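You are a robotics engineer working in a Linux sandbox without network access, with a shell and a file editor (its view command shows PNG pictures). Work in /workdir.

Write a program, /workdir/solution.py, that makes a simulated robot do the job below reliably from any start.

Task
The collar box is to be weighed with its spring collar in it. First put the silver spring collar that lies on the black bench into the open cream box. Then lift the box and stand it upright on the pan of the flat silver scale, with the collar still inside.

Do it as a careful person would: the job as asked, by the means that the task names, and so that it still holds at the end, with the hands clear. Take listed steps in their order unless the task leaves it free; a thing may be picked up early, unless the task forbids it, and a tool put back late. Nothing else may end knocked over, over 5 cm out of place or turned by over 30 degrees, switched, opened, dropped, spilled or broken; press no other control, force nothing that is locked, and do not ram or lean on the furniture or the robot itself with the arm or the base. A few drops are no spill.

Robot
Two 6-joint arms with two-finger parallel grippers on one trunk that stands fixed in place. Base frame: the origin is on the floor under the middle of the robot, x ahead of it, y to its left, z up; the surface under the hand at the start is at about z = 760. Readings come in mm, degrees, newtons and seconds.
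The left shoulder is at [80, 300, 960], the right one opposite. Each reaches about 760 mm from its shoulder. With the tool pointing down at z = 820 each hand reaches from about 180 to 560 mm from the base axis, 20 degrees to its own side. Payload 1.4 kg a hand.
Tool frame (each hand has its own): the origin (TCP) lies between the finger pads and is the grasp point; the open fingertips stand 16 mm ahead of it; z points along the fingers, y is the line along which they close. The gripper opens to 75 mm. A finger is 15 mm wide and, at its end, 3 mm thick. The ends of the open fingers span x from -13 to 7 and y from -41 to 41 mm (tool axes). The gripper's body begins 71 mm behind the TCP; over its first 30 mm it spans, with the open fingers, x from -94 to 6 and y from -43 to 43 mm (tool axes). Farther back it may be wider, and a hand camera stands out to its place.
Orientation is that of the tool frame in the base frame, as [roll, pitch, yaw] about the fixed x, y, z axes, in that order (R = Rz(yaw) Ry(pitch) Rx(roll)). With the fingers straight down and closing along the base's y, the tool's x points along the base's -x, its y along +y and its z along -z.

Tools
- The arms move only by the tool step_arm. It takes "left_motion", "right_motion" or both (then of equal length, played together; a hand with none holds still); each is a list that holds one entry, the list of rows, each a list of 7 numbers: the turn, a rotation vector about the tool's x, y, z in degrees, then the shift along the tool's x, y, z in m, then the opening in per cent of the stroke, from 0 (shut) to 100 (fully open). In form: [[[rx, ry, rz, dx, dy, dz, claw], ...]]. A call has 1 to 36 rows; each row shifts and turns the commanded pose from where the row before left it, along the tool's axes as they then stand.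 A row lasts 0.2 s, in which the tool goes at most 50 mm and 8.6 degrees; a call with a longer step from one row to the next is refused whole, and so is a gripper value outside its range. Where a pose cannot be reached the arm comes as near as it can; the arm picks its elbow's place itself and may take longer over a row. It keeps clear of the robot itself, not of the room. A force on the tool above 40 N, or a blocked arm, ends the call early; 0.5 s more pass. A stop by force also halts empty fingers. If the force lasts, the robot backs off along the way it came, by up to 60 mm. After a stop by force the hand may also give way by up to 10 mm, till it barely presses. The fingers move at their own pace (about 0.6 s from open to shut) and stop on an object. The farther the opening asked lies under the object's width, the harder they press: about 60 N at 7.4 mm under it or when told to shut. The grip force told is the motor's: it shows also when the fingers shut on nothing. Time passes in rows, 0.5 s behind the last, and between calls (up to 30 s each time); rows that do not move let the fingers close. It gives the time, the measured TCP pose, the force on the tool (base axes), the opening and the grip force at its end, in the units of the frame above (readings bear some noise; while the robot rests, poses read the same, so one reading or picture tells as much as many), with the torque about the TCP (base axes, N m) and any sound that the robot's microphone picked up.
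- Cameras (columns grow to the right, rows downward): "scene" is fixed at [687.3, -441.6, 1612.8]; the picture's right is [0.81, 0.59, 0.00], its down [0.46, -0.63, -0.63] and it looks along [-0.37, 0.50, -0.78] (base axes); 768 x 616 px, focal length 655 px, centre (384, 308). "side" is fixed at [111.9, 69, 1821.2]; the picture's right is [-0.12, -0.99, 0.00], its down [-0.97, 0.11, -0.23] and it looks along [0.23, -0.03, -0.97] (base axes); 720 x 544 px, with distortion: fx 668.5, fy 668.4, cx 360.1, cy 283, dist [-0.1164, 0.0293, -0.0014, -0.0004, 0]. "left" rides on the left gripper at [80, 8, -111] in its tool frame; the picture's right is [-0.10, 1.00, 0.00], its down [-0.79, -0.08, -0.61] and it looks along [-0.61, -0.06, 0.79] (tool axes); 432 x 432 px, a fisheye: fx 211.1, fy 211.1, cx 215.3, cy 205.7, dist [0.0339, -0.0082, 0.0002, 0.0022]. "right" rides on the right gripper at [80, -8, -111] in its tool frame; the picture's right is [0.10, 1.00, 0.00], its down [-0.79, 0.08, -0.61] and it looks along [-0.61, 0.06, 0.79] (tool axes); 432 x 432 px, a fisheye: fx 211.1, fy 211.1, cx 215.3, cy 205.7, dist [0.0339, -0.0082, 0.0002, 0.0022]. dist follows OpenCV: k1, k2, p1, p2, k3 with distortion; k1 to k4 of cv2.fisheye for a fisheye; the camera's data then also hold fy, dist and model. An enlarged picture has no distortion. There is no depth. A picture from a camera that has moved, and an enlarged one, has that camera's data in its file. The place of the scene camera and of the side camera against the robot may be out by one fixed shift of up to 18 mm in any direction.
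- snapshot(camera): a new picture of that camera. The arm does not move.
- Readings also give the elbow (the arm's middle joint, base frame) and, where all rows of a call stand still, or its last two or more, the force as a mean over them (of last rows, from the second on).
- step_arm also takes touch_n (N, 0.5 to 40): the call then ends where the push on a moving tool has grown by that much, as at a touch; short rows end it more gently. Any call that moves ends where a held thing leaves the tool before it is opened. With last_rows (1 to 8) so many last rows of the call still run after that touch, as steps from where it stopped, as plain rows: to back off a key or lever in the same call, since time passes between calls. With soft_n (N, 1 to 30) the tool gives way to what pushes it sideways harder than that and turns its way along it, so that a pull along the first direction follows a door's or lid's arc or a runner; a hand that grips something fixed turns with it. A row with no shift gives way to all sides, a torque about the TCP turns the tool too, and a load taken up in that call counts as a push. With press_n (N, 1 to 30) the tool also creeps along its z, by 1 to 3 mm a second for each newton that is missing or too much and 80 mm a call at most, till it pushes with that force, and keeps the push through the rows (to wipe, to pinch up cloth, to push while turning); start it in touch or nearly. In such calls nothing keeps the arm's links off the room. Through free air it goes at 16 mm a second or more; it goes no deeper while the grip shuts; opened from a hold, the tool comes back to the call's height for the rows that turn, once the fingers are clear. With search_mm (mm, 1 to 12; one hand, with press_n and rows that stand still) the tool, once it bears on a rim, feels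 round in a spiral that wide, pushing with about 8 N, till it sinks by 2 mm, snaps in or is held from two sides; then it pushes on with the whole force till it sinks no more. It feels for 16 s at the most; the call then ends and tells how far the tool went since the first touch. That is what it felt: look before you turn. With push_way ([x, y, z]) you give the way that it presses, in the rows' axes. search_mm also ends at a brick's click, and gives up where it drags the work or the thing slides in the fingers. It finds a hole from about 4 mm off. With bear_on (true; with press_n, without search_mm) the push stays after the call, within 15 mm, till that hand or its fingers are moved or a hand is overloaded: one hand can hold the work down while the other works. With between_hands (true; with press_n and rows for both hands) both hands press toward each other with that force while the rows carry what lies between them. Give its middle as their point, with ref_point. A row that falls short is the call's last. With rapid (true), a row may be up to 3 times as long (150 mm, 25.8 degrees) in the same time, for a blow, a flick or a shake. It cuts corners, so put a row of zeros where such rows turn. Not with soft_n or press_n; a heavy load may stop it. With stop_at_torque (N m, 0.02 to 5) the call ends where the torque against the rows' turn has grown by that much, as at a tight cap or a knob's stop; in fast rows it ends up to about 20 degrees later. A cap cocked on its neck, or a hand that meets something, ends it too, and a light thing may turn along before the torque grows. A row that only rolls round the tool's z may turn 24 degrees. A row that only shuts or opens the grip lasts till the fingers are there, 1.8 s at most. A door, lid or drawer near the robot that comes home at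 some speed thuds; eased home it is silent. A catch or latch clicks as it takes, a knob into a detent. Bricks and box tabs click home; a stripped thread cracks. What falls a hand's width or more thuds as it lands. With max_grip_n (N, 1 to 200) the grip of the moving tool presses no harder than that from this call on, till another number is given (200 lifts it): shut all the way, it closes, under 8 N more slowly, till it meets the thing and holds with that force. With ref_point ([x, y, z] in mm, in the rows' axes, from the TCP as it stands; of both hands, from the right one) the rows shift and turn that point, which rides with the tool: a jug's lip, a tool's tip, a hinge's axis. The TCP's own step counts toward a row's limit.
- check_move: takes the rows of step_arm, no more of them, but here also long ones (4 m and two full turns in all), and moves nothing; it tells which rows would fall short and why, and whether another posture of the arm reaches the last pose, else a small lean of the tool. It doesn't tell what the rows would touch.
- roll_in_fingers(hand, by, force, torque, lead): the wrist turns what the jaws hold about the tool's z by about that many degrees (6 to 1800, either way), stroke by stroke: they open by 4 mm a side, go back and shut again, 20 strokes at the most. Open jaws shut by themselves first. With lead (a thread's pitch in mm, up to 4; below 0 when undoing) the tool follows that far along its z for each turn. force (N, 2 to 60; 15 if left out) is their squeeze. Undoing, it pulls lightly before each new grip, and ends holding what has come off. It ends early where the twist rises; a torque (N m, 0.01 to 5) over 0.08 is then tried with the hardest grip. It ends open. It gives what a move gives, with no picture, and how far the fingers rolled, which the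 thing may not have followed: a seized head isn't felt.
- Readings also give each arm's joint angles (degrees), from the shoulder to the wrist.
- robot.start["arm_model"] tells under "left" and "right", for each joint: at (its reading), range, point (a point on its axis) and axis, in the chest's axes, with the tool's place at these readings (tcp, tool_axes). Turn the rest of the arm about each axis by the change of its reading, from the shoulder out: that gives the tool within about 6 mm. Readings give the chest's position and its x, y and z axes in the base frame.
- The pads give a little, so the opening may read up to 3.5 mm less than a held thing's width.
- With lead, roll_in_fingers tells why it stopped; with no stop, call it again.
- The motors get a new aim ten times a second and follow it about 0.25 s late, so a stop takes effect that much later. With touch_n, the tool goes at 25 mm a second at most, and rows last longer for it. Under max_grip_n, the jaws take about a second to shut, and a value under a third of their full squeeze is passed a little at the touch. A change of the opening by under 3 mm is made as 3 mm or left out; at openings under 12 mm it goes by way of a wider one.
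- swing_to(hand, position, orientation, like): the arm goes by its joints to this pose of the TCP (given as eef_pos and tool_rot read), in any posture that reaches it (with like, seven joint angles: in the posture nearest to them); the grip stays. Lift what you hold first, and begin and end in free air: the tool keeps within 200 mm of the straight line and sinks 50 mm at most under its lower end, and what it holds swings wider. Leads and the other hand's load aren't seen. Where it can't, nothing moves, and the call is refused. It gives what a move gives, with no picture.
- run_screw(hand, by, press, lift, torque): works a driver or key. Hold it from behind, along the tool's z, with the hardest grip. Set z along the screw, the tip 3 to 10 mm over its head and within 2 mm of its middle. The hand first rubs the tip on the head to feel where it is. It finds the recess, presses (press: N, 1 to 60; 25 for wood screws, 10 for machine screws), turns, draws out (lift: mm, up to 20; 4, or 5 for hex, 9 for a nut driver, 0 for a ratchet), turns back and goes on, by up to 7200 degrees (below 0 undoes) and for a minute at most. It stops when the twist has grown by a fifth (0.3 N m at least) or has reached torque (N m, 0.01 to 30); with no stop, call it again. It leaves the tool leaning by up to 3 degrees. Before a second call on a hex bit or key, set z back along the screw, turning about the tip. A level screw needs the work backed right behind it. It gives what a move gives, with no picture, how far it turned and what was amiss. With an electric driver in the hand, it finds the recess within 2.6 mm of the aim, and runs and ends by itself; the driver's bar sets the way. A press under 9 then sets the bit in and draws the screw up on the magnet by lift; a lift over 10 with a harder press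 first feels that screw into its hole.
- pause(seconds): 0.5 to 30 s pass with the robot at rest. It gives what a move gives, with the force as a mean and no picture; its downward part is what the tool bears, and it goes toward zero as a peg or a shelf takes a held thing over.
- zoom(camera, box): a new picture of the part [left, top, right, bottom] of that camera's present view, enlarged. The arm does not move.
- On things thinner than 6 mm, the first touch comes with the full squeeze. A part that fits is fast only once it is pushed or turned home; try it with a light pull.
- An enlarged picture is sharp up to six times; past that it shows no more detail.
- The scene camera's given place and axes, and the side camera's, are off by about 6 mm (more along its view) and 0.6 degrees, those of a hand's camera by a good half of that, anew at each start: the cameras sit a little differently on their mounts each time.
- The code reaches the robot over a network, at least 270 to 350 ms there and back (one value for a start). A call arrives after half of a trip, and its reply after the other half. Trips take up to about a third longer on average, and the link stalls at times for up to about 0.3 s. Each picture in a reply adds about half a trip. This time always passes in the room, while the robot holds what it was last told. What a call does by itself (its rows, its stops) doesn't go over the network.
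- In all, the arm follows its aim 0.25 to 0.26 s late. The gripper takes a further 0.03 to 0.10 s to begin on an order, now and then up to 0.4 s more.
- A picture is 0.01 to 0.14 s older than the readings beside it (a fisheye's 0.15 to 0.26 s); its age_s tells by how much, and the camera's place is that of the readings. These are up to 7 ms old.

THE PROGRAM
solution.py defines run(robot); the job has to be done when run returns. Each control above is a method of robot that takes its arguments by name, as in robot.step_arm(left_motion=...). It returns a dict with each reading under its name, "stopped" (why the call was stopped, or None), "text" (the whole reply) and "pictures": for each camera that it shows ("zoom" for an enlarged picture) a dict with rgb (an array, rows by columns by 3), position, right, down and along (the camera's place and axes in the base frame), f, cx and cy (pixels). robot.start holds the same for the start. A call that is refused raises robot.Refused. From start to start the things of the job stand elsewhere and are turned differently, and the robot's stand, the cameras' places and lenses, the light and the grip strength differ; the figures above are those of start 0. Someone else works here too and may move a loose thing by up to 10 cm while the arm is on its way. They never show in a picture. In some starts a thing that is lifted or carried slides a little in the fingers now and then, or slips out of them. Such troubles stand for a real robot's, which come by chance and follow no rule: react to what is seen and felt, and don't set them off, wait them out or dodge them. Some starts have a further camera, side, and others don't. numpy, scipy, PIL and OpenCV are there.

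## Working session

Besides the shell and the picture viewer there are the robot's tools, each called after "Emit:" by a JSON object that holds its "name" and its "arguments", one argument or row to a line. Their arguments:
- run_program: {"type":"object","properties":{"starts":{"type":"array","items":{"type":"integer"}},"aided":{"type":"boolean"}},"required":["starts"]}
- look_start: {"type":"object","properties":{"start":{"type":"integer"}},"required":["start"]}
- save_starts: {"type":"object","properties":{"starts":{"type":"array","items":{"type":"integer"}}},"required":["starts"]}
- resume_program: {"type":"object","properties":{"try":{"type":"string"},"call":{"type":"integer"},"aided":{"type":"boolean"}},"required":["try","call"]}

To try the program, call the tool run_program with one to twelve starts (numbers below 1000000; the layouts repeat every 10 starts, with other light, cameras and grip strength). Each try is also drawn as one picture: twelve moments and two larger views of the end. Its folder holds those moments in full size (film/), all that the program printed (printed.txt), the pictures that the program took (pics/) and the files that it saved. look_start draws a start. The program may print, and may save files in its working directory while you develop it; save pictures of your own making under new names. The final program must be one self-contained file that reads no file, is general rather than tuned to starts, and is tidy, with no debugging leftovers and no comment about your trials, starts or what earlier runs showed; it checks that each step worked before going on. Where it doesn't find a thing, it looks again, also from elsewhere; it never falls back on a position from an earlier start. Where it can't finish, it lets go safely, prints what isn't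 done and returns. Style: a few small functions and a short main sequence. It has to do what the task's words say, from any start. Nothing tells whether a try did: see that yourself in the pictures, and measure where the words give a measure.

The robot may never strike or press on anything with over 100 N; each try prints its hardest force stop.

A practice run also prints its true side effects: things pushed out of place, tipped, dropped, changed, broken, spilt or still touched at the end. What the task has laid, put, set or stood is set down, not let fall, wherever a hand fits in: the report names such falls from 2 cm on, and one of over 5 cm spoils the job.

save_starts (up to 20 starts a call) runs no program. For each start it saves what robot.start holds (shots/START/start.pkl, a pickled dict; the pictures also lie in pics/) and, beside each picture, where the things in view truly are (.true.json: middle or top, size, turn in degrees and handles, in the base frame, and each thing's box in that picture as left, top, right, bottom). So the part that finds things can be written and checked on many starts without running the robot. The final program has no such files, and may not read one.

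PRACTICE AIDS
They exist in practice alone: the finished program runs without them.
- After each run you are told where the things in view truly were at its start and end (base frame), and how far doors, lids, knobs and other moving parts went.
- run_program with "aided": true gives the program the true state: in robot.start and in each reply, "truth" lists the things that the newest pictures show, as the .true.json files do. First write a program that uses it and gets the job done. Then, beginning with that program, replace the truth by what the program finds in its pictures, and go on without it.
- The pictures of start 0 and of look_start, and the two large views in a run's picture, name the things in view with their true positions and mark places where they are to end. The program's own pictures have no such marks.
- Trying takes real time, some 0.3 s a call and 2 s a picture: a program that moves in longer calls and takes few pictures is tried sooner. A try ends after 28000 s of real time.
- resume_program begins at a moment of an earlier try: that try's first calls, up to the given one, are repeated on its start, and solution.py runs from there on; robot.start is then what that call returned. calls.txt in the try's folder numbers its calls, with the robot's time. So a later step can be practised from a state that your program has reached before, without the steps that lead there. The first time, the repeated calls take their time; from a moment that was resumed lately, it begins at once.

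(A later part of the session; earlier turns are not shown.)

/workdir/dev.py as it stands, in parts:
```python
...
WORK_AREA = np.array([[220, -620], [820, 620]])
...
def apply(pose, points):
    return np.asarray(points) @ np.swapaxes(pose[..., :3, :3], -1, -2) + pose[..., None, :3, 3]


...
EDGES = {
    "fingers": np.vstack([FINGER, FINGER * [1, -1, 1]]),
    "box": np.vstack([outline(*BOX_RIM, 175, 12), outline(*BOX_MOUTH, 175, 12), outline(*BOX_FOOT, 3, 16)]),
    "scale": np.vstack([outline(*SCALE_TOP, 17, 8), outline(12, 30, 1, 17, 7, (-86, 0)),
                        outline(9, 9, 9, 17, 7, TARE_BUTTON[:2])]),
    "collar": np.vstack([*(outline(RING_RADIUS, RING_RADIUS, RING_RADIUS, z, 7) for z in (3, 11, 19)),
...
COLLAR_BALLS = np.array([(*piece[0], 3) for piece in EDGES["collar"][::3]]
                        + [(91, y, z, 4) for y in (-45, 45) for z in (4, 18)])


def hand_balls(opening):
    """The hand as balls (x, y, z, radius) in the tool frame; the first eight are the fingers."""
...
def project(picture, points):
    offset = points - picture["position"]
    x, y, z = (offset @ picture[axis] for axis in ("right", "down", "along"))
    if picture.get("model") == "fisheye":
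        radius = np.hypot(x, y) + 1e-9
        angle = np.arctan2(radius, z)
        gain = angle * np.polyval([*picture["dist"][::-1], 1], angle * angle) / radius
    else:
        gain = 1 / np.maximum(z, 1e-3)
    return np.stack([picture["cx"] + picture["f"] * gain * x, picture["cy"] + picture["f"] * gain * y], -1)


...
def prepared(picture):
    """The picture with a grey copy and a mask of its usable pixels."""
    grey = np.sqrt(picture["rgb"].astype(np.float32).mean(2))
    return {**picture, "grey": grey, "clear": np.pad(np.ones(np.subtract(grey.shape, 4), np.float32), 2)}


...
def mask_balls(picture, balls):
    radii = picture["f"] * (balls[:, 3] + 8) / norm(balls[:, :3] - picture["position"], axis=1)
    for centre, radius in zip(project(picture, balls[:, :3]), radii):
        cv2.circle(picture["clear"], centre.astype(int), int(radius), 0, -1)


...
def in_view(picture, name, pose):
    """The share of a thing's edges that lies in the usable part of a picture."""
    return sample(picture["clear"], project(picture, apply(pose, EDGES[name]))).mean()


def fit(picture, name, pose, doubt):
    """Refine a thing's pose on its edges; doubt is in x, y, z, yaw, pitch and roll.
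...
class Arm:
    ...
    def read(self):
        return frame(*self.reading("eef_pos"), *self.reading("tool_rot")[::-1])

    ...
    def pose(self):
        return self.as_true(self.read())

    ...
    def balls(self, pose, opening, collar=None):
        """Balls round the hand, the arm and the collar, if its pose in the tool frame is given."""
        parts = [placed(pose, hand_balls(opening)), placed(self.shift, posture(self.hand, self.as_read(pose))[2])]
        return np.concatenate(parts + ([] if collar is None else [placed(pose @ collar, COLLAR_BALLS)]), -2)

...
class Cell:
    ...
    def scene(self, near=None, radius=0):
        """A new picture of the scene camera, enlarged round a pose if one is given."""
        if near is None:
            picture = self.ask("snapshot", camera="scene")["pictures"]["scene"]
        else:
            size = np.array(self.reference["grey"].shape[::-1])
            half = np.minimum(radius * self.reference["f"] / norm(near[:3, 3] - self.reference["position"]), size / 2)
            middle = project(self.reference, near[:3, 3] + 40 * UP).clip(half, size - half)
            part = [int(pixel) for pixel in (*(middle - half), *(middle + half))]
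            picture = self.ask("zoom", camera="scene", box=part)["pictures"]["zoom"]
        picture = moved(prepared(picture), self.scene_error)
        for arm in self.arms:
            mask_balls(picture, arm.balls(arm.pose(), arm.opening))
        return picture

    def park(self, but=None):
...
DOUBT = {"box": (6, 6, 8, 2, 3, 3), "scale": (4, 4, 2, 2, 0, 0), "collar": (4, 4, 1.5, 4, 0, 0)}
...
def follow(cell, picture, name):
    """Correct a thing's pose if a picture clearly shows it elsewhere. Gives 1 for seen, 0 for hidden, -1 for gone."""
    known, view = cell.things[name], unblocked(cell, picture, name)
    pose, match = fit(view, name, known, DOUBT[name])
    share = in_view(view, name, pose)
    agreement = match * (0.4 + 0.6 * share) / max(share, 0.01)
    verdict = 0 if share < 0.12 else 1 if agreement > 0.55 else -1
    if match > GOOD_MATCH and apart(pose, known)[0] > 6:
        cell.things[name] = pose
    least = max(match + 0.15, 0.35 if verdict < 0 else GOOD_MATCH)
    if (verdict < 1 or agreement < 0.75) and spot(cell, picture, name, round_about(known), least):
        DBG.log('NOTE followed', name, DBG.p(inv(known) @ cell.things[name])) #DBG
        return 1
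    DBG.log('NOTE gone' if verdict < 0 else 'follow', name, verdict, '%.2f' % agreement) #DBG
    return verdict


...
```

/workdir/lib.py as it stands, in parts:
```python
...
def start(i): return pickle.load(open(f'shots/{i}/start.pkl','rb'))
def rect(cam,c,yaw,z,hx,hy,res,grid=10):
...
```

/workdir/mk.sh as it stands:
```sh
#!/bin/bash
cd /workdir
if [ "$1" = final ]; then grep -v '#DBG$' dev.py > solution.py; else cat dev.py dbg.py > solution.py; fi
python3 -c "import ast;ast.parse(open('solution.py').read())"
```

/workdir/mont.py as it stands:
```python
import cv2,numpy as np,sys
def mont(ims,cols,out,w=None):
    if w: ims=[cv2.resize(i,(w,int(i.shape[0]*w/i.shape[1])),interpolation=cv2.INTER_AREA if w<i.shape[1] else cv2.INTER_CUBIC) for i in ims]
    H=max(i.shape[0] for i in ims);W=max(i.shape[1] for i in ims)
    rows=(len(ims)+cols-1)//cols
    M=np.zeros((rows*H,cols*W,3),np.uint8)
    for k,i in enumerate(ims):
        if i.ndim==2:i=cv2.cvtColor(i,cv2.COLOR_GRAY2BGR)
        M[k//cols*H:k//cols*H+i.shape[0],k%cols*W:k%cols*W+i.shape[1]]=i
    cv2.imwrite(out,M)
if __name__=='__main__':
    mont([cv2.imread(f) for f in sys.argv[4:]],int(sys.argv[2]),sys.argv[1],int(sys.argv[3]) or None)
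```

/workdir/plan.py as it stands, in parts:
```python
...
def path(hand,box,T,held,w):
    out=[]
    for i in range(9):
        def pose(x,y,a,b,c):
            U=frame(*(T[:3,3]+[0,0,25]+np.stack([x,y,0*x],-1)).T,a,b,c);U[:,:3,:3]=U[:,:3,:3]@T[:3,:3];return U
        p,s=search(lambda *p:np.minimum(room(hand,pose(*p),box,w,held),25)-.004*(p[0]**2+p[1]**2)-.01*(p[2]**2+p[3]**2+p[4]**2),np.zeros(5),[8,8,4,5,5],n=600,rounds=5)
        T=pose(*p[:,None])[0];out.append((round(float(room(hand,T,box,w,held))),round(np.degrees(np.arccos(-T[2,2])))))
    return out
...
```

```bash
cd /workdir && python3 - <<'E'
s=open('dev.py').read()
def rep(old,new):
    global s
    assert s.count(old)==1,old
    s=s.replace(old,new)
rep('''                        + [(91, y, z, 4) for y in (-45, 45) for z in (4, 18)])
''','''                        + [(91, y, z, 4) for y in (-45, 45) for z in (4, 18)])
TRUNK_BALLS = np.array([(125, y, 835, 35) for y in range(-400, 401, 20)]
                       + [(-45, 0, z, 32) for z in range(880, 1700, 20)])
''')
rep("gain = 1 / np.maximum(z, 1e-3)","gain = 1 / np.maximum(z, 1)")
rep('''        for arm in self.arms:
            mask_balls(picture, arm.balls(arm.pose(), arm.opening))
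        return picture
''','''        mask_balls(picture, np.vstack([TRUNK_BALLS, *(arm.balls(arm.pose(), arm.opening) for arm in self.arms)]))
        return picture
''')
rep('''Gives 1 for seen, 0 for hidden, -1 for gone."""''','''Gives 1 for seen, 0 for unsure, -1 for gone."""''')
rep("verdict = 0 if share < 0.12 else 1 if agreement > 0.55 else -1","verdict = 0 if share < 0.12 else 1 if agreement > 0.55 else -1 if agreement < 0.45 else 0")
open('dev.py','w').write(s)
E
python3 - <<'E'
import sys; sys.path.insert(0,'/workdir')
import os; os.chdir('/workdir')
from lib import start
from dev import *
ims=[]
for k in (760,730,720,708,725,729,711,702,703):
    p=prepared(start(k)['pictures']['scene']); mask_balls(p,TRUNK_BALLS)
    im=p['rgb'][:,:,::-1].copy(); im[p['clear']<.5]=im[p['clear']<.5]//2+np.array([0,0,90],np.uint8)
    ims.append(cv2.resize(im,(560,448)))
cv2.imwrite('v/a.png',np.vstack([np.hstack(ims[i:i+3]) for i in (0,3,6)]))
E
```

```text
(no output)
```

View /workdir/v/a.png

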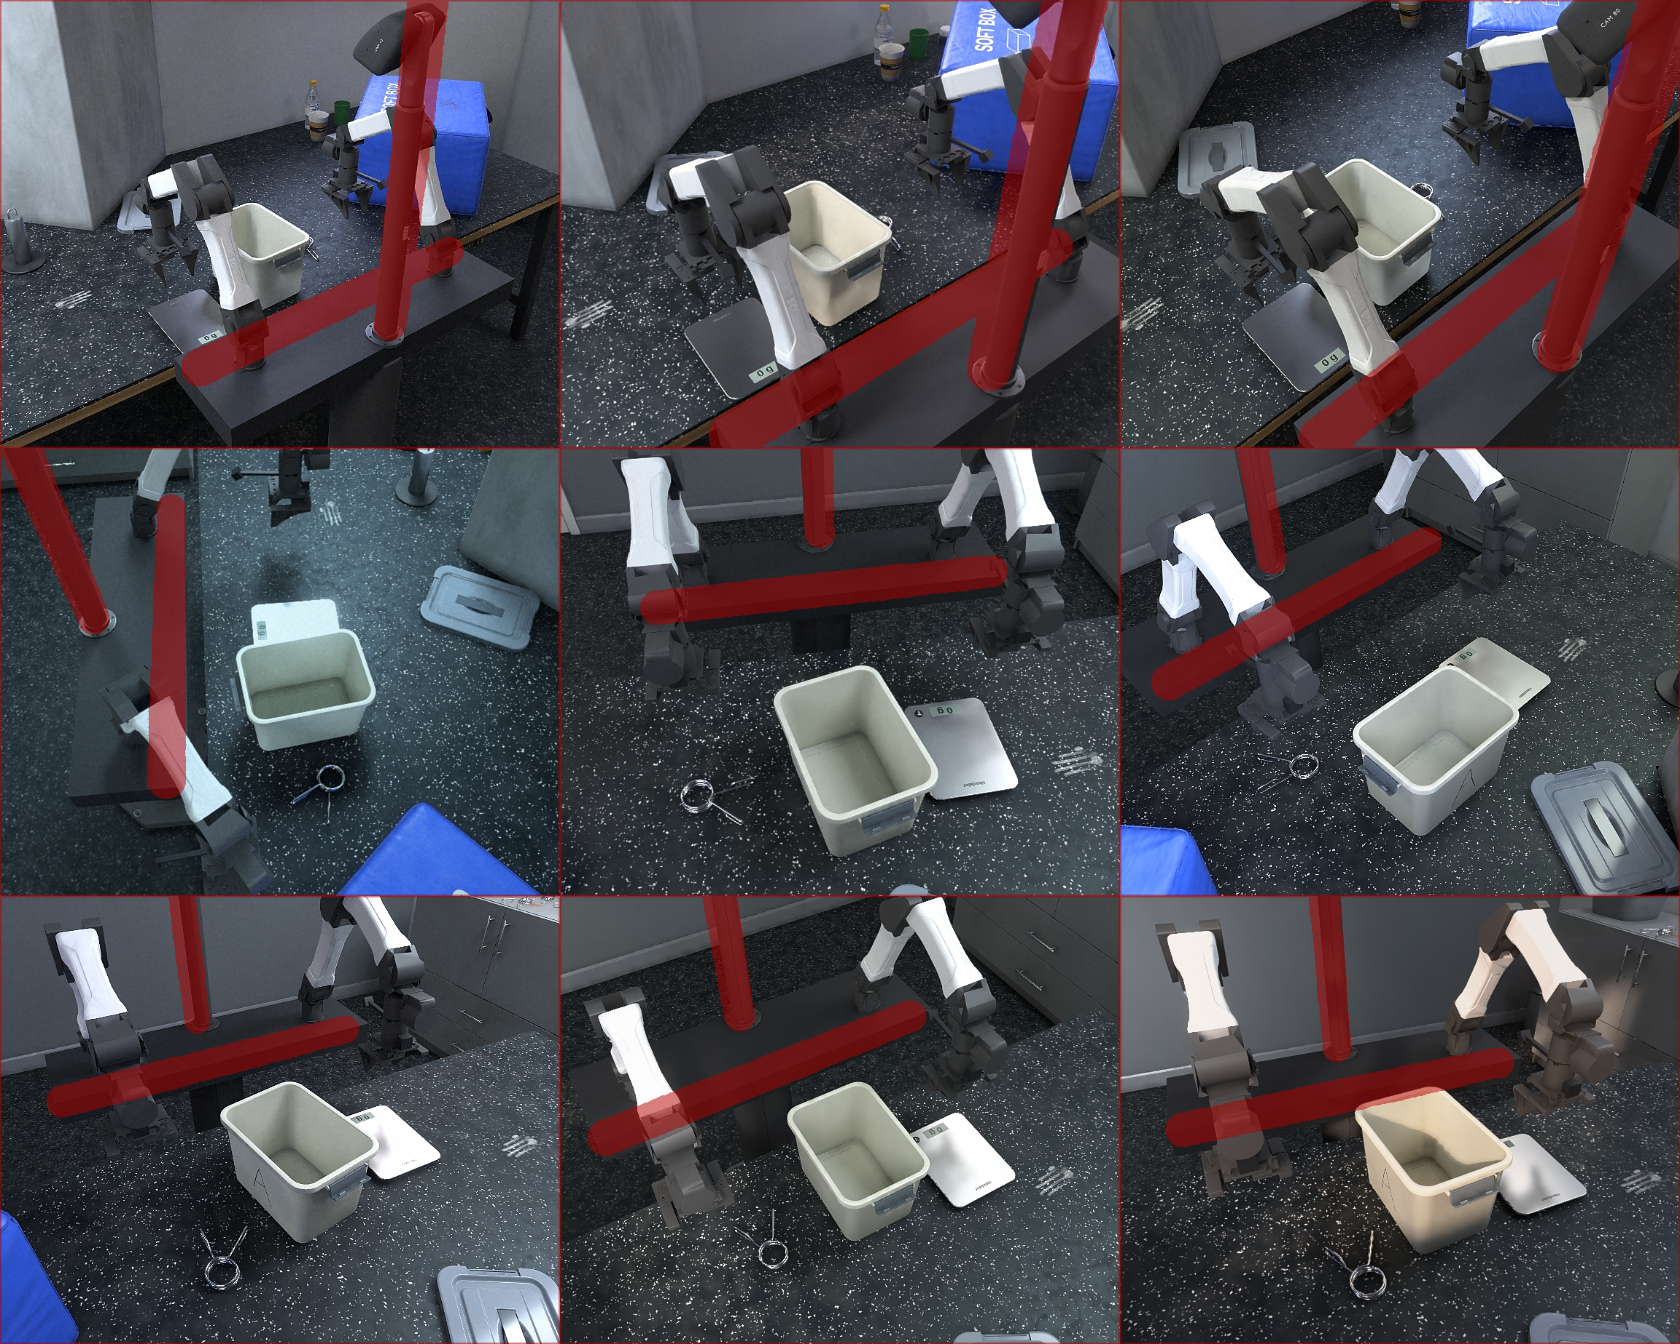

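```bash
cd /workdir && python3 - <<'E'
s=open('dev.py').read()
def rep(old,new):
    global s
    assert s.count(old)==1,old
    s=s.replace(old,new)
rep('''        mask_balls(picture, np.vstack([TRUNK_BALLS, *(arm.balls(arm.pose(), arm.opening) for arm in self.arms)]))
        return picture
''','''        for arm in self.arms:
            mask_balls(picture, arm.balls(arm.pose(), arm.opening))
        if picture["position"][0] < WORK_AREA[0, 0]:
            mask_balls(picture, TRUNK_BALLS)
        return picture
''')
open('dev.py','w').write(s)
from lib import *
ims=[]
for k in (711,702,703,729,704,706,707,725):
    cam=start(k)['pictures']['scene']
    im=rect(cam,(-200,1100),90,0,900,900,4,200)
    im=np.clip(im*1.8,0,255).astype(np.uint8)
    cv2.putText(im,f'{k} floor',(5,20),0,.7,(0,255,255),2); ims.append(im)
cv2.imwrite('v/a.png',np.vstack([np.hstack(ims[:4]),np.hstack(ims[4:])]))
E
```

```text
(no output)
```

View /workdir/v/a.png

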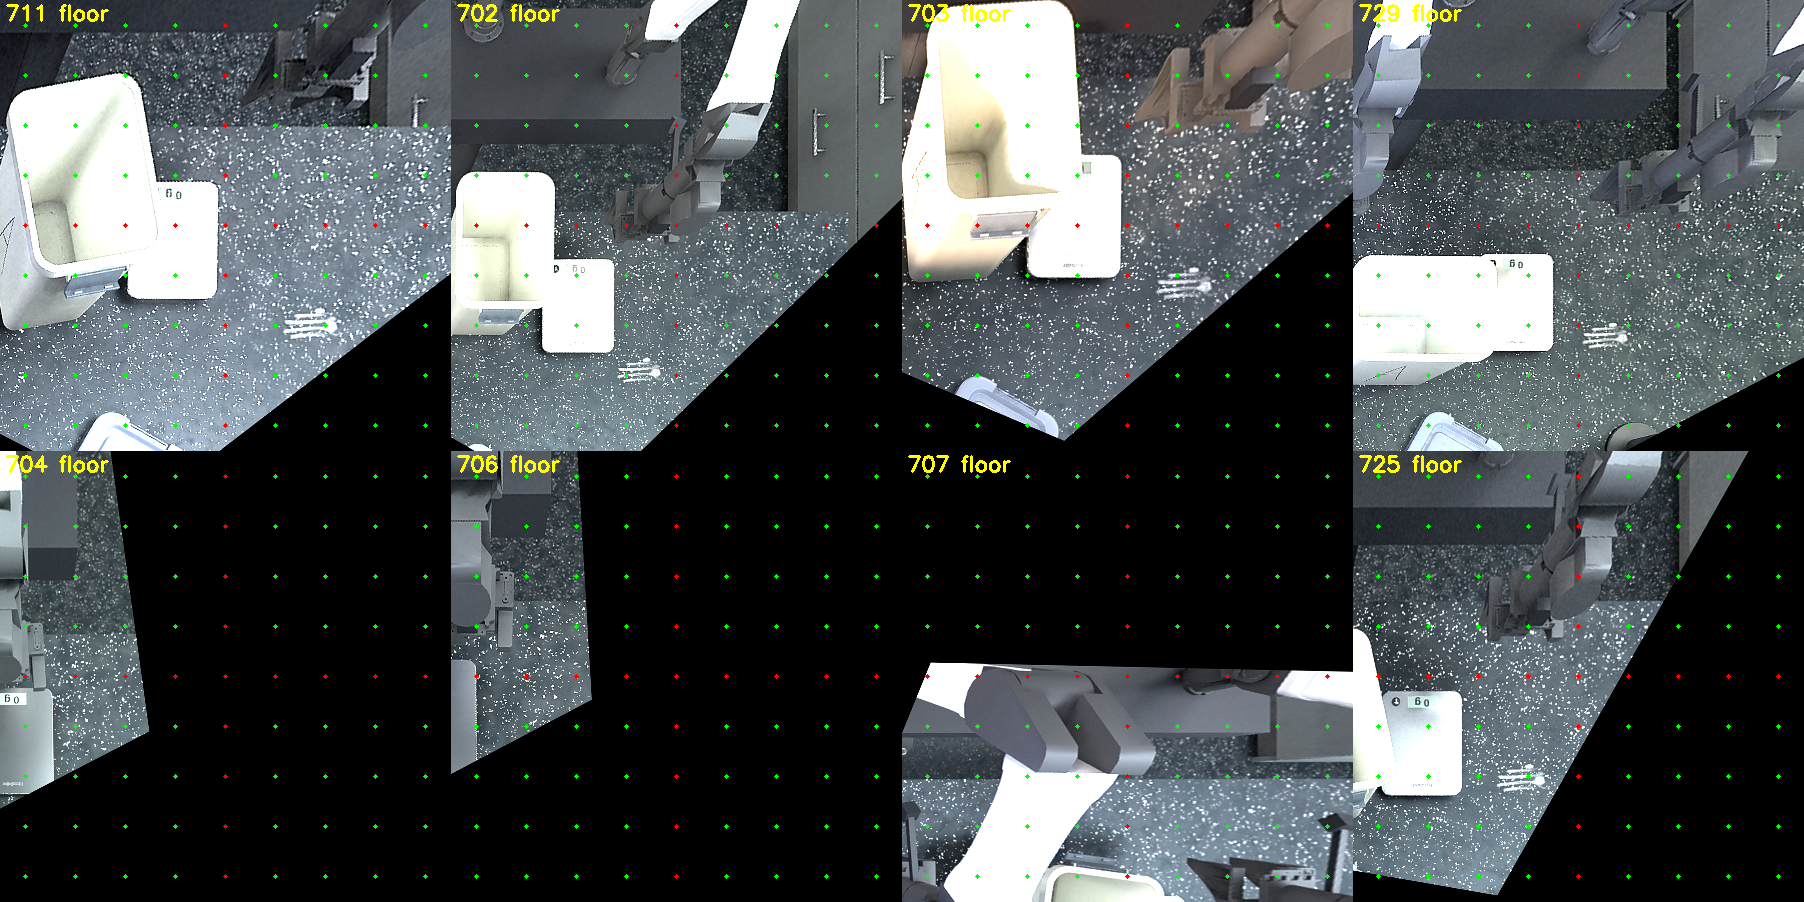

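```bash
cd /workdir && ./mk.sh dev && cp dev.py t/dev_v12.py && diff t/dev_v11.py dev.py | grep -c '^>'
```

```text
14
```

Emit:
{"name": "run_program", "arguments": {
  "starts": [760,288,755,729,707,704],
  "aided": true
}}

```text
start 760: the program ran to its end; ended at 171 s after 86 calls; force stops 0; side effects: none; picture: runs/027_start760/film.png
truly, at the start (base frame, mm): spring collar middle [459.0, -160.0, 771.0], turned 142.0 degrees; A-marked box middle [412.0, 56.0, 848.0], turned -176.0 degrees; kitchen scale pan top [364.0, 290.0, 778.0], turned -90.0 degrees; kitchen scale middle [346.0, 290.0, 769.0], turned -90.0 degrees; kitchen scale tare button middle [260.0, 235.0, 779.0], slid to -0.0 (shut 0.0, open 2.0); collar grip middle [482.0, -161.0, 775.0], turned to -0.0 degrees (shut 0.0, open 40.0); A-marked box front latch middle [552.0, 65.0, 911.0], turned to 165.0 degrees (shut 0.0, open 165.0); A-marked box rear latch middle [272.0, 47.0, 911.0], turned to 165.0 degrees (shut 0.0, open 165.0); grey latch tongue middle [562.0, 66.0, 904.0], turned to 0.0 degrees (shut 0.0, open 20.0); grey latch tongue middle [262.0, 46.0, 904.0], turned to 0.0 degrees (shut 0.0, open 20.0)
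truly, at the end (base frame, mm): spring collar middle [392.0, 273.0, 792.0], turned 139.0 degrees; A-marked box top [376.0, 286.0, 781.0], turned 144.0 degrees; A-marked box middle [376.0, 286.0, 866.0], turned 144.0 degrees; kitchen scale pan top [364.0, 290.0, 778.0], turned -90.0 degrees; grey latch tongue middle [254.0, 374.0, 922.0], turned to 0.0 degrees (shut 0.0, open 20.0); A-marked box rear latch middle [262.0, 368.0, 929.0], turned to 165.0 degrees (shut 0.0, open 165.0)
truly, parts that move: kitchen scale tare button slides from 0 (shut) to 2 (open) mm: -0 at the start, -0 to -0 on the way, -0 at the end; collar grip turns from 0 (shut) to 40 (open) degrees: -0 at the start, -0 to 3.5 on the way, -0 at the end; A-marked box front latch turns from 0 (shut) to 165 (open) degrees: 165 at the start, 165 to 165 on the way, 165 at the end; A-marked box rear latch turns from 0 (shut) to 165 (open) degrees: 165 at the start, 165 to 165 on the way, 165 at the end; grey latch tongue turns from 0 (shut) to 20 (open) degrees: 0 at the start, 0 to 0 on the way, 0 at the end; grey latch tongue turns from 0 (shut) to 20 (open) degrees: 0 at the start, 0 to 0 on the way, 0 at the end; grey latch tongue turns from 0 (shut) to 20 (open) degrees: 0 at the start, 0 to 0 on the way, 0 at the end; grey latch tongue turns from 0 (shut) to 20 (open) degrees: 0 at the start, 0 to 0 on the way, 0 at the end

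start 288: the program ran to its end; ended at 167 s after 78 calls; force stops 0; side effects: none; picture: runs/027_start288/film.png
truly, at the start (base frame, mm): spring collar middle [450.0, -442.0, 771.0], turned -127.0 degrees; A-marked box top [422.0, -238.0, 763.0], turned -173.0 degrees; A-marked box middle [422.0, -238.0, 848.0], turned -173.0 degrees; kitchen scale pan top [448.0, -2.0, 778.0], turned -90.0 degrees; kitchen scale middle [430.0, -2.0, 769.0], turned -90.0 degrees; collar grip middle [451.0, -418.0, 775.0], turned to -0.0 degrees (shut 0.0, open 40.0); grey latch tongue middle [273.0, -256.0, 904.0], turned to 0.0 degrees (shut 0.0, open 20.0); A-marked box rear latch middle [282.0, -254.0, 911.0], turned to 165.0 degrees (shut 0.0, open 165.0); kitchen scale tare button middle [344.0, -57.0, 779.0], slid to -0.0 (shut 0.0, open 2.0)
truly, at the end (base frame, mm): spring collar middle [471.0, -18.0, 792.0], turned 140.0 degrees; A-marked box top [451.0, 5.0, 781.0], turned 143.0 degrees; A-marked box middle [451.0, 5.0, 866.0], turned 143.0 degrees; kitchen scale pan top [448.0, -2.0, 778.0], turned -90.0 degrees; grey latch tongue middle [331.0, 95.0, 922.0], turned to 0.0 degrees (shut 0.0, open 20.0); A-marked box rear latch middle [339.0, 89.0, 929.0], turned to 165.0 degrees (shut 0.0, open 165.0)
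truly, parts that move: collar grip turns from 0 (shut) to 40 (open) degrees: -0 at the start, -0 to 3.4 on the way, -0 at the end; grey latch tongue turns from 0 (shut) to 20 (open) degrees: 0 at the start, 0 to 0 on the way, 0 at the end; A-marked box rear latch turns from 0 (shut) to 165 (open) degrees: 165 at the start, 165 to 165 on the way, 165 at the end; kitchen scale tare button slides from 0 (shut) to 2 (open) mm: -0 at the start, -0 to -0 on the way, -0 at the end; grey latch tongue turns from 0 (shut) to 20 (open) degrees: 0 at the start, 0 to 0 on the way, 0 at the end; A-marked box front latch turns from 0 (shut) to 165 (open) degrees: 165 at the start, 165 to 165 on the way, 165 at the end; grey latch tongue turns from 0 (shut) to 20 (open) degrees: 0 at the start, 0 to 0 on the way, 0 at the end; grey latch tongue turns from 0 (shut) to 20 (open) degrees: 0 at the start, 0 to 0 on the way, 0 at the end

start 755: the program ran to its end; ended at 203 s after 100 calls; force stops 0; side effects: none; picture: runs/027_start755/film.png
truly, at the start (base frame, mm): spring collar middle [585.0, -275.0, 771.0], turned 73.0 degrees; A-marked box top [612.0, -34.0, 763.0], turned 12.0 degrees; A-marked box middle [612.0, -34.0, 848.0], turned 12.0 degrees; kitchen scale pan top [579.0, 190.0, 778.0], turned -90.0 degrees; kitchen scale tare button middle [475.0, 135.0, 779.0], slid to -0.0 (shut 0.0, open 2.0); collar grip middle [592.0, -298.0, 775.0], turned to -0.0 degrees (shut 0.0, open 40.0); kitchen scale middle [561.0, 190.0, 769.0], turned -90.0 degrees; grey latch tongue middle [465.0, -65.0, 904.0], turned to 0.0 degrees (shut 0.0, open 20.0); A-marked box front latch middle [474.0, -63.0, 911.0], turned to 165.0 degrees (shut 0.0, open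 165.0)
truly, at the end (base frame, mm): spring collar middle [598.0, 210.0, 792.0], turned -101.0 degrees; A-marked box top [596.0, 200.0, 781.0], turned 82.0 degrees; A-marked box middle [596.0, 200.0, 866.0], turned 82.0 degrees; A-marked box rear latch middle [616.0, 339.0, 929.0], turned to 165.0 degrees (shut 0.0, open 165.0); grey latch tongue middle [617.0, 349.0, 922.0], turned to 0.0 degrees (shut 0.0, open 20.0); kitchen scale tare button middle [475.0, 135.0, 779.0], slid to -0.0 (shut 0.0, open 2.0); collar grip middle [588.0, 231.0, 796.0], turned to -0.0 degrees (shut 0.0, open 40.0); kitchen scale middle [561.0, 190.0, 769.0], turned -90.0 degrees; A-marked box front latch middle [577.0, 61.0, 929.0], turned to 165.0 degrees (shut 0.0, open 165.0); grey latch tongue middle [575.0, 51.0, 922.0], turned to 0.0 degrees (shut 0.0, open 20.0)
truly, parts that move: kitchen scale tare button slides from 0 (shut) to 2 (open) mm: -0 at the start, -0 to -0 on the way, -0 at the end; collar grip turns from 0 (shut) to 40 (open) degrees: -0 at the start, -0 to 3 on the way, -0 at the end; grey latch tongue turns from 0 (shut) to 20 (open) degrees: 0 at the start, 0 to 0 on the way, 0 at the end; A-marked box front latch turns from 0 (shut) to 165 (open) degrees: 165 at the start, 165 to 165 on the way, 165 at the end; grey latch tongue turns from 0 (shut) to 20 (open) degrees: 0 at the start, 0 to 0 on the way, 0 at the end; A-marked box rear latch turns from 0 (shut) to 165 (open) degrees: 165 at the start, 165 to 165 on the way, 165 at the end; grey latch tongue turns from 0 (shut) to 20 (open) degrees: 0 at the start, 0 to 0 on the way, 0 at the end; grey strap end turns from 0 (shut) to 33 (open) degrees: -0 at the start, -0 to -0 on the way, -0 at the end

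start 729: the program ran to its end; ended at 188 s after 103 calls; force stops 0; side effects: none; picture: runs/027_start729/film.png
truly, at the start (base frame, mm): spring collar middle [447.0, -321.0, 771.0], turned -123.0 degrees; A-marked box top [661.0, -121.0, 763.0], turned 89.0 degrees; A-marked box middle [661.0, -121.0, 848.0], turned 89.0 degrees; kitchen scale pan top [577.0, 190.0, 778.0], turned -90.0 degrees; collar grip middle [446.0, -297.0, 775.0], turned to -0.0 degrees (shut 0.0, open 40.0); kitchen scale tare button middle [473.0, 135.0, 779.0], slid to -0.0 (shut 0.0, open 2.0); kitchen scale middle [559.0, 190.0, 769.0], turned -90.0 degrees; grey latch tongue middle [659.0, -271.0, 904.0], turned to 0.0 degrees (shut 0.0, open 20.0); A-marked box front latch middle [660.0, -262.0, 911.0], turned to 165.0 degrees (shut 0.0, open 165.0); grey latch tongue middle [663.0, 29.0, 904.0], turned to 0.0 degrees (shut 0.0, open 20.0); A-marked box rear latch middle [662.0, 20.0, 911.0], turned to 165.0 degrees (shut 0.0, open 165.0)
truly, at the end (base frame, mm): spring collar middle [592.0, 220.0, 792.0], turned -89.0 degrees; A-marked box top [580.0, 192.0, 781.0], turned 88.0 degrees; A-marked box middle [580.0, 192.0, 866.0], turned 88.0 degrees; kitchen scale pan top [577.0, 190.0, 778.0], turned -90.0 degrees; A-marked box rear latch middle [584.0, 333.0, 929.0], turned to 165.0 degrees (shut 0.0, open 165.0); grey latch tongue middle [584.0, 343.0, 922.0], turned to 0.0 degrees (shut 0.0, open 20.0); collar grip middle [578.0, 239.0, 796.0], turned to -0.0 degrees (shut 0.0, open 40.0); kitchen scale tare button middle [473.0, 135.0, 779.0], slid to -0.0 (shut 0.0, open 2.0); kitchen scale middle [559.0, 190.0, 769.0], turned -90.0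 degrees; A-marked box front latch middle [576.0, 52.0, 929.0], turned to 165.0 degrees (shut 0.0, open 165.0)
truly, parts that move: collar grip turns from 0 (shut) to 40 (open) degrees: -0 at the start, -0 to 2.9 on the way, -0 at the end; kitchen scale tare button slides from 0 (shut) to 2 (open) mm: -0 at the start, -0 to -0 on the way, -0 at the end; grey latch tongue turns from 0 (shut) to 20 (open) degrees: 0 at the start, 0 to 0 on the way, 0 at the end; A-marked box front latch turns from 0 (shut) to 165 (open) degrees: 165 at the start, 165 to 165 on the way, 165 at the end; grey latch tongue turns from 0 (shut) to 20 (open) degrees: 0 at the start, 0 to 0 on the way, 0 at the end; A-marked box rear latch turns from 0 (shut) to 165 (open) degrees: 165 at the start, 165 to 165 on the way, 165 at the end; grey latch tongue turns from 0 (shut) to 20 (open) degrees: 0 at the start, 0 to 0 on the way, 0 at the end; grey strap end turns from 0 (shut) to 33 (open) degrees: -0 at the start, -0 to -0 on the way, -0 at the end

start 707: the program ran to its end; ended at 158 s after 82 calls; force stops 0; side effects: none; picture: runs/027_start707/film.png
truly, at the start (base frame, mm): spring collar middle [625.0, -284.0, 771.0], turned -133.0 degrees; A-marked box middle [539.0, 33.0, 848.0], turned -8.0 degrees; kitchen scale pan top [615.0, 290.0, 778.0], turned -90.0 degrees; kitchen scale tare button middle [511.0, 235.0, 779.0], slid to -0.0 (shut 0.0, open 2.0); kitchen scale middle [597.0, 290.0, 769.0], turned -90.0 degrees; grey latch tongue middle [390.0, 53.0, 904.0], turned to 0.0 degrees (shut 0.0, open 20.0); A-marked box front latch middle [400.0, 52.0, 911.0], turned to 165.0 degrees (shut 0.0, open 165.0); collar grip middle [628.0, -260.0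, 775.0], turned to -0.0 degrees (shut 0.0, open 40.0); A-marked box rear latch middle [678.0, 14.0, 911.0], turned to 165.0 degrees (shut 0.0, open 165.0); grey latch tongue middle [688.0, 13.0, 904.0], turned to 0.0 degrees (shut 0.0, open 20.0)
truly, at the end (base frame, mm): spring collar middle [628.0, 340.0, 792.0], turned -172.0 degrees; A-marked box top [615.0, 293.0, 781.0], turned 92.0 degrees; A-marked box middle [615.0, 293.0, 866.0], turned 92.0 degrees; kitchen scale pan top [615.0, 290.0, 778.0], turned -90.0 degrees; A-marked box rear latch middle [611.0, 433.0, 929.0], turned to 165.0 degrees (shut 0.0, open 165.0); grey latch tongue middle [611.0, 443.0, 922.0], turned to 0.0 degrees (shut 0.0, open 20.0); kitchen scale tare button middle [511.0, 235.0, 779.0], slid to -0.0 (shut 0.0, open 2.0); A-marked box front latch middle [618.0, 152.0, 929.0], turned to 165.0 degrees (shut 0.0, open 165.0); kitchen scale middle [597.0, 290.0, 769.0], turned -90.0 degrees; grey latch tongue middle [619.0, 143.0, 922.0], turned to 0.0 degrees (shut 0.0, open 20.0); collar grip middle [645.0, 357.0, 796.0], turned to -0.0 degrees (shut 0.0, open 40.0)
truly, parts that move: kitchen scale tare button slides from 0 (shut) to 2 (open) mm: -0 at the start, -0 to -0 on the way, -0 at the end; grey latch tongue turns from 0 (shut) to 20 (open) degrees: 0 at the start, 0 to 0 on the way, 0 at the end; A-marked box front latch turns from 0 (shut) to 165 (open) degrees: 165 at the start, 165 to 165 on the way, 165 at the end; collar grip turns from 0 (shut) to 40 (open) degrees: -0 at the start, -0 to 2.6 on the way, -0 at the end; A-marked box rear latch turns from 0 (shut) to 165 (open) degrees: 165 at the start, 165 to 165 on the way, 165 at the end; grey latch tongue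 turns from 0 (shut) to 20 (open) degrees: 0 at the start, 0 to 0 on the way, 0 at the end; grey latch tongue turns from 0 (shut) to 20 (open) degrees: 0 at the start, 0 to 0 on the way, 0 at the end; grey strap end turns from 0 (shut) to 33 (open) degrees: -0 at the start, -0 to -0 on the way, -0 at the end

start 704: the program ran to its end; ended at 135 s after 72 calls; force stops 0; side effects: none; picture: runs/027_start704/film.png
truly, at the start (base frame, mm): spring collar middle [367.0, -209.0, 771.0], turned -94.0 degrees; A-marked box top [520.0, 93.0, 763.0], turned 0.0 degrees; A-marked box middle [520.0, 93.0, 848.0], turned 0.0 degrees; kitchen scale pan top [498.0, 303.0, 778.0], turned -90.0 degrees; kitchen scale tare button middle [394.0, 248.0, 779.0], slid to -0.0 (shut 0.0, open 2.0); kitchen scale middle [480.0, 303.0, 769.0], turned -90.0 degrees; collar grip middle [354.0, -189.0, 775.0], turned to -0.0 degrees (shut 0.0, open 40.0); A-marked box front latch middle [379.0, 93.0, 911.0], turned to 165.0 degrees (shut 0.0, open 165.0); grey latch tongue middle [370.0, 93.0, 904.0], turned to 0.0 degrees (shut 0.0, open 20.0); A-marked box rear latch middle [661.0, 93.0, 911.0], turned to 165.0 degrees (shut 0.0, open 165.0); grey latch tongue middle [670.0, 93.0, 904.0], turned to 0.0 degrees (shut 0.0, open 20.0)
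truly, at the end (base frame, mm): spring collar middle [497.0, 335.0, 792.0], turned -73.0 degrees; A-marked box top [501.0, 304.0, 781.0], turned 92.0 degrees; A-marked box middle [501.0, 304.0, 866.0], turned 92.0 degrees; kitchen scale pan top [498.0, 303.0, 778.0], turned -90.0 degrees; A-marked box rear latch middle [496.0, 444.0, 929.0], turned to 165.0 degrees (shut 0.0, open 165.0); grey latch tongue middle [495.0, 454.0, 922.0], turned to 0.0 degrees (shut 0.0, open 20.0); collar grip middle [478.0, 350.0, 796.0], turned to -0.0 degrees (shut 0.0, open 40.0); kitchen scale tare button middle [394.0, 248.0, 779.0], slid to -0.0 (shut 0.0, open 2.0); A-marked box front latch middle [507.0, 163.0, 929.0], turned to 165.0 degrees (shut 0.0, open 165.0); grey latch tongue middle [507.0, 153.0, 922.0], turned to 0.0 degrees (shut 0.0, open 20.0); kitchen scale middle [480.0, 303.0, 769.0], turned -90.0 degrees
truly, parts that move: kitchen scale tare button slides from 0 (shut) to 2 (open) mm: -0 at the start, -0 to -0 on the way, -0 at the end; collar grip turns from 0 (shut) to 40 (open) degrees: -0 at the start, -0 to 2.9 on the way, -0 at the end; A-marked box front latch turns from 0 (shut) to 165 (open) degrees: 165 at the start, 165 to 165 on the way, 165 at the end; grey latch tongue turns from 0 (shut) to 20 (open) degrees: 0 at the start, 0 to 0 on the way, 0 at the end; A-marked box rear latch turns from 0 (shut) to 165 (open) degrees: 165 at the start, 165 to 165 on the way, 165 at the end; grey latch tongue turns from 0 (shut) to 20 (open) degrees: 0 at the start, 0 to 0 on the way, 0 at the end; grey latch tongue turns from 0 (shut) to 20 (open) degrees: 0 at the start, 0 to 0 on the way, 0 at the end; grey strap end turns from 0 (shut) to 33 (open)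 degrees: -0 at the start, -0 to -0 on the way, -0 at the end
```

```bash
cd /workdir && ./sm.py 027; cat runs/027_start*/printed.txt; grep -h 'follow scale' runs/027_start760/log.txt | tr '\n' ';'
```

```text
027_start288 165.6 | 45.0:Gr60 47.1:NOTE held [-3 0 -1 | 0.2 0.6 0.4] 0.66 47.1:drop plan 17.5 53.6:NOTE held [-1 0 1 | -1.9 2.5 2.0] 0.59 66.0:w70/0 74.9:NOTE in box 0.70 86.6:on scale? [-7 -235 5 | 6.5 -0.0 -0.2] button 100 105.9:Gr8 150.7:w50/0 165.6:on scale? [21 4 23 | -36.8 0.0 -0.0] button 24
027_start704 133.5 | 36.2:Gr60 38.2:NOTE held [0 -1 -1 | 1.3 -0.7 -0.2] 0.72 38.2:drop plan 15.9 47.1:NOTE held [-3 3 0 | -4.2 2.5 2.0] 0.66 66.0:w70/0 75.1:NOTE in box 0.67 82.3:on scale? [40 -209 1 | 0.2 -0.8 -0.4] button 72 97.5:Gl10 126.7:w50/0 133.5:on scale? [20 0 18 | 92.1 0.0 0.0] button 20
027_start707 156.1 | 46.6:Gr60 48.7:NOTE held [-2 -1 -2 | -0.7 -0.4 1.9] 0.72 48.7:drop plan 15.9 57.2:NOTE held [-1 1 -1 | -0.4 2.8 0.7] 0.62 74.7:w70/0 84.0:NOTE in box 0.74 93.5:on scale? [-59 -258 2 | -7.8 0.1 -0.2] button 110 113.6:Gl10 116.8:w13/0 117.8:Gl11 149.2:w50/0 156.1:on scale? [20 -0 18 | 91.5 0.0 0.0] button 20
027_start729 186.9 | 37.5:Gr7 62.5:w50/0 90.5:Gr60 92.6:NOTE held [-3 -1 -3 | -0.1 0.2 1.1] 0.70 92.6:drop plan 18.0 99.8:NOTE held [1 3 -2 | -2.4 -1.6 0.6] 0.66 117.3:w70/0 125.7:NOTE in box 0.70 131.9:on scale? [-76 -227 2 | -164.2 -0.2 0.3] button 81 147.2:Gl7 179.4:w50/0 186.9:on scale? [23 2 18 | -91.3 0.0 0.0] button 20
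027_start755 202.0 | 42.8:Gr9 61.5:w50/0 94.3:Gr60 96.3:NOTE held [-5 -1 -5 | -1.3 3.3 0.8] 0.61 96.3:drop plan 15.0 107.3:NOTE held [-5 1 -1 | -2.3 1.9 -0.1] 0.58 124.3:w70/0 133.0:NOTE in box 0.70 146.2:on scale? [-55 -206 5 | 8.5 0.9 1.0] button 67 162.2:Gl7 194.7:w50/0 202.0:on scale? [33 5 23 | 81.9 0.1 0.1] button 22
027_start760 169.4 | 52.4:Gr60 54.5:NOTE held [1 2 -2 | -1.2 0.7 -0.3] 0.69 54.5:drop plan 17.9 62.5:NOTE held [2 -2 0 | -0.3 -0.4 -1.3] 0.68 80.6:w70/0 90.0:NOTE in box 0.68 96.4:on scale? [54 -229 7 | 3.4 0.3 0.5] button 99 117.1:Gl9 160.5:w50/0 169.4:on scale? [18 1 26 | -35.8 0.9 0.1] button 19
120.7 follow scale 1 0.77;120.7 follow scale 1 0.98;126.1 follow scale 1 0.71;126.1 follow scale 1 0.94;131.4 follow scale 1 0.68;131.4 follow scale 1 0.95;136.7 follow scale 1 0.69;136.7 follow scale 1 0.74;142.3 follow scale 1 0.64;142.3 follow scale 0 0.82;149.3 follow scale 0 0.52;149.3 follow scale 0 0.71;169.4 follow scale 1 0.85;
```

```bash
cd /workdir && n=$(awk '$1=="149.3" && $2=="fit" && $4=="scale"{print $3; exit}' runs/027_start760/log.txt) && python3 - $n <<'E'
import sys,pickle
from dev import *
name,pics,a,b,_=pickle.load(open('runs/027_start760/fit%02d.pkl'%int(sys.argv[1]),'rb'))
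p=pics[0]; im=p['rgb'][:,:,::-1].copy(); im[~p['clear']]//=2
U=project(p,apply(b,EDGES['scale'][:,0])); x0,y0=(U.min(0)-25).astype(int); x1,y1=(U.max(0)+25).astype(int)
k=4; im=cv2.resize(im[y0:y1,x0:x1],None,fx=k,fy=k,interpolation=cv2.INTER_CUBIC)
for u in (U-[x0,y0]+.5)*k: cv2.circle(im,u.astype(int),2,(0,0,255),-1)
cv2.imwrite('v/a.png',im)
E
./mk.sh final && cp solution.py t/final_v7.py && md5sum solution.py && grep -c DBG solution.py; awk 'length>120' solution.py; python3 -m pyflakes solution.py 2>&1 | head
```

```text
b262c691b5b283a579bf15b9ed77a307  solution.py
0
python3.13: No module named pyflakes
```

View /workdir/v/a.png

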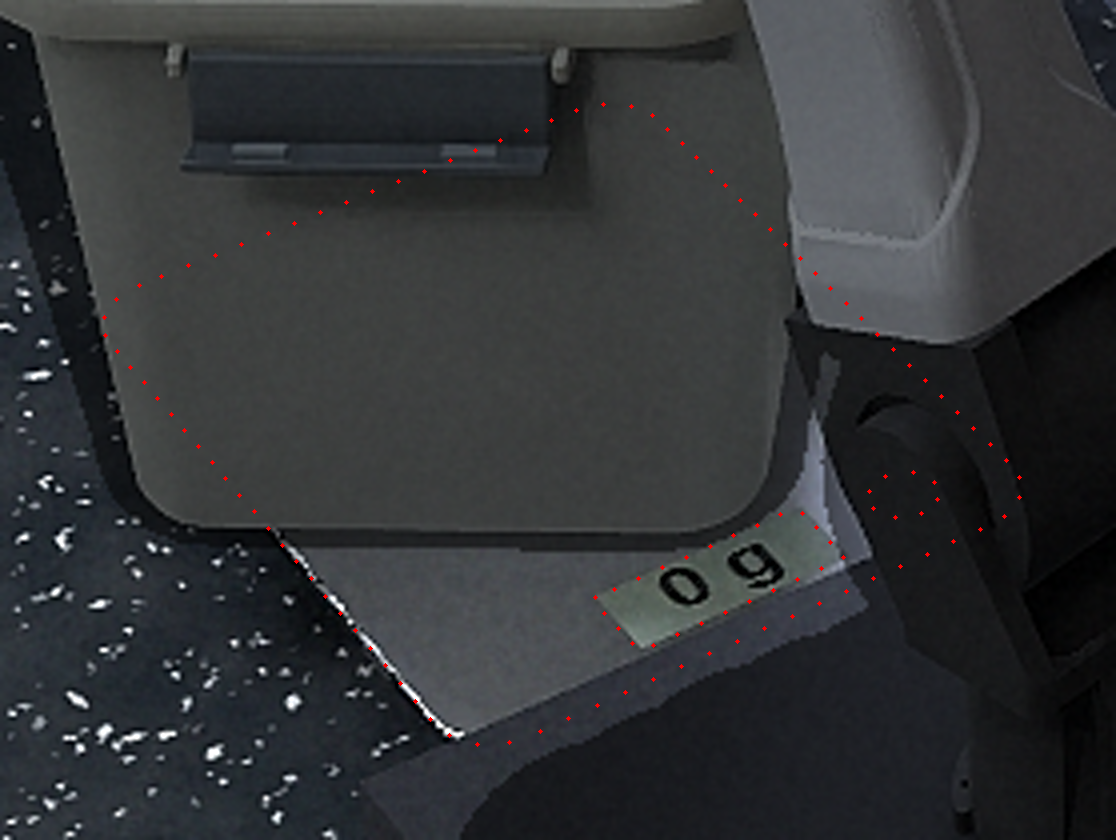

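```bash
cd /workdir && sed -i 's/(125, y, 835, 35) for y in range(-400, 401, 20)/(135, y, 845, 50) for y in range(-400, 401, 25)/' dev.py && n=$(awk '$1=="149.3" && $2=="fit" && $4=="scale"{print $3; exit}' runs/027_start760/log.txt) && python3 - $n <<'E'
import sys,pickle,dev
from dev import *
class D: fit=log=staticmethod(lambda *a:0)
dev.DBG=D
for f in ['runs/027_start760/fit%02d.pkl'%int(sys.argv[1])]+['runs/026_start760/fit%02d.pkl'%n for n in (29,65,120,167)]:
    name,pics,a,b,_=pickle.load(open(f,'rb'))
    p={**prepared(pics[0]),'clear':pics[0]['clear'].astype(np.float32)}; mask_balls(p,TRUNK_BALLS)
    pose,match=fit(p,'scale',a,DOUBT['scale']); share=in_view(p,'scale',pose)
    print(f,'share %.2f match %.2f agreement %.2f'%(share,match,match*(.4+.6*share)/share))
E
cp dev.py t/dev_v12.py; ./mk.sh final && cp solution.py t/final_v7.py && md5sum solution.py; grep -c DBG solution.py; awk 'length>120' solution.py; diff t/final_v6.py solution.py
```

```text
runs/027_start760/fit67.pkl share 0.10 match 0.16 agreement 0.74
runs/026_start760/fit29.pkl share 0.46 match 0.60 agreement 0.88
runs/026_start760/fit65.pkl share 0.10 match 0.15 agreement 0.72
runs/026_start760/fit120.pkl share 0.10 match 0.16 agreement 0.73
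runs/026_start760/fit167.pkl share 0.10 match 0.17 agreement 0.79
69ceb93cc08c84d13335664c0c17c45e  solution.py
0
130a131,132
> TRUNK_BALLS = np.array([(135, y, 845, 50) for y in range(-400, 401, 25)]
>                        + [(-45, 0, z, 32) for z in range(880, 1700, 20)])
153c155
<         gain = 1 / np.maximum(z, 1e-3)
---
>         gain = 1 / np.maximum(z, 1)
523,524c525,526
<         swing = 75 if camera[0] < 550 and camera[1] * shoulder[1] > 0 else 15
<         home = self.reachable(frame(*shoulder[:2], BENCH, np.sign(shoulder[1]) * swing) @ tool(240, 0, 270))
---
>         swing, radius = (80, 370) if camera[0] < 550 and camera[1] * shoulder[1] > 0 else (15, 240)
>         home = self.reachable(frame(*shoulder[:2], BENCH, np.sign(shoulder[1]) * swing) @ tool(radius, 0, 270))
585a588,589
>         if picture["position"][0] < WORK_AREA[0, 0]:
>             mask_balls(picture, TRUNK_BALLS)
646c650
<     """Correct a thing's pose if a picture clearly shows it elsewhere. Gives 1 for seen, 0 for hidden, -1 for gone."""
---
>     """Correct a thing's pose if a picture clearly shows it elsewhere. Gives 1 for seen, 0 for unsure, -1 for gone."""
651c655
<     verdict = 0 if share < 0.12 else 1 if agreement > 0.55 else -1
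---
>     verdict = 0 if share < 0.12 else 1 if agreement > 0.55 else -1 if agreement < 0.45 else 0
661c665
<     """Look for a thing with the scene camera, then with the hands from several places."""
---
>     """Look for a thing with the scene camera, first where it stood, then with the hands from several places."""
662a667,669
>     known = cell.things.get(name)
>     if known is not None and known[2, 3] < BENCH + 30 and follow(cell, cell.scene(known, 300), name) > 0:
>         return
994a1002
>                 cell.things["box"] = place
```

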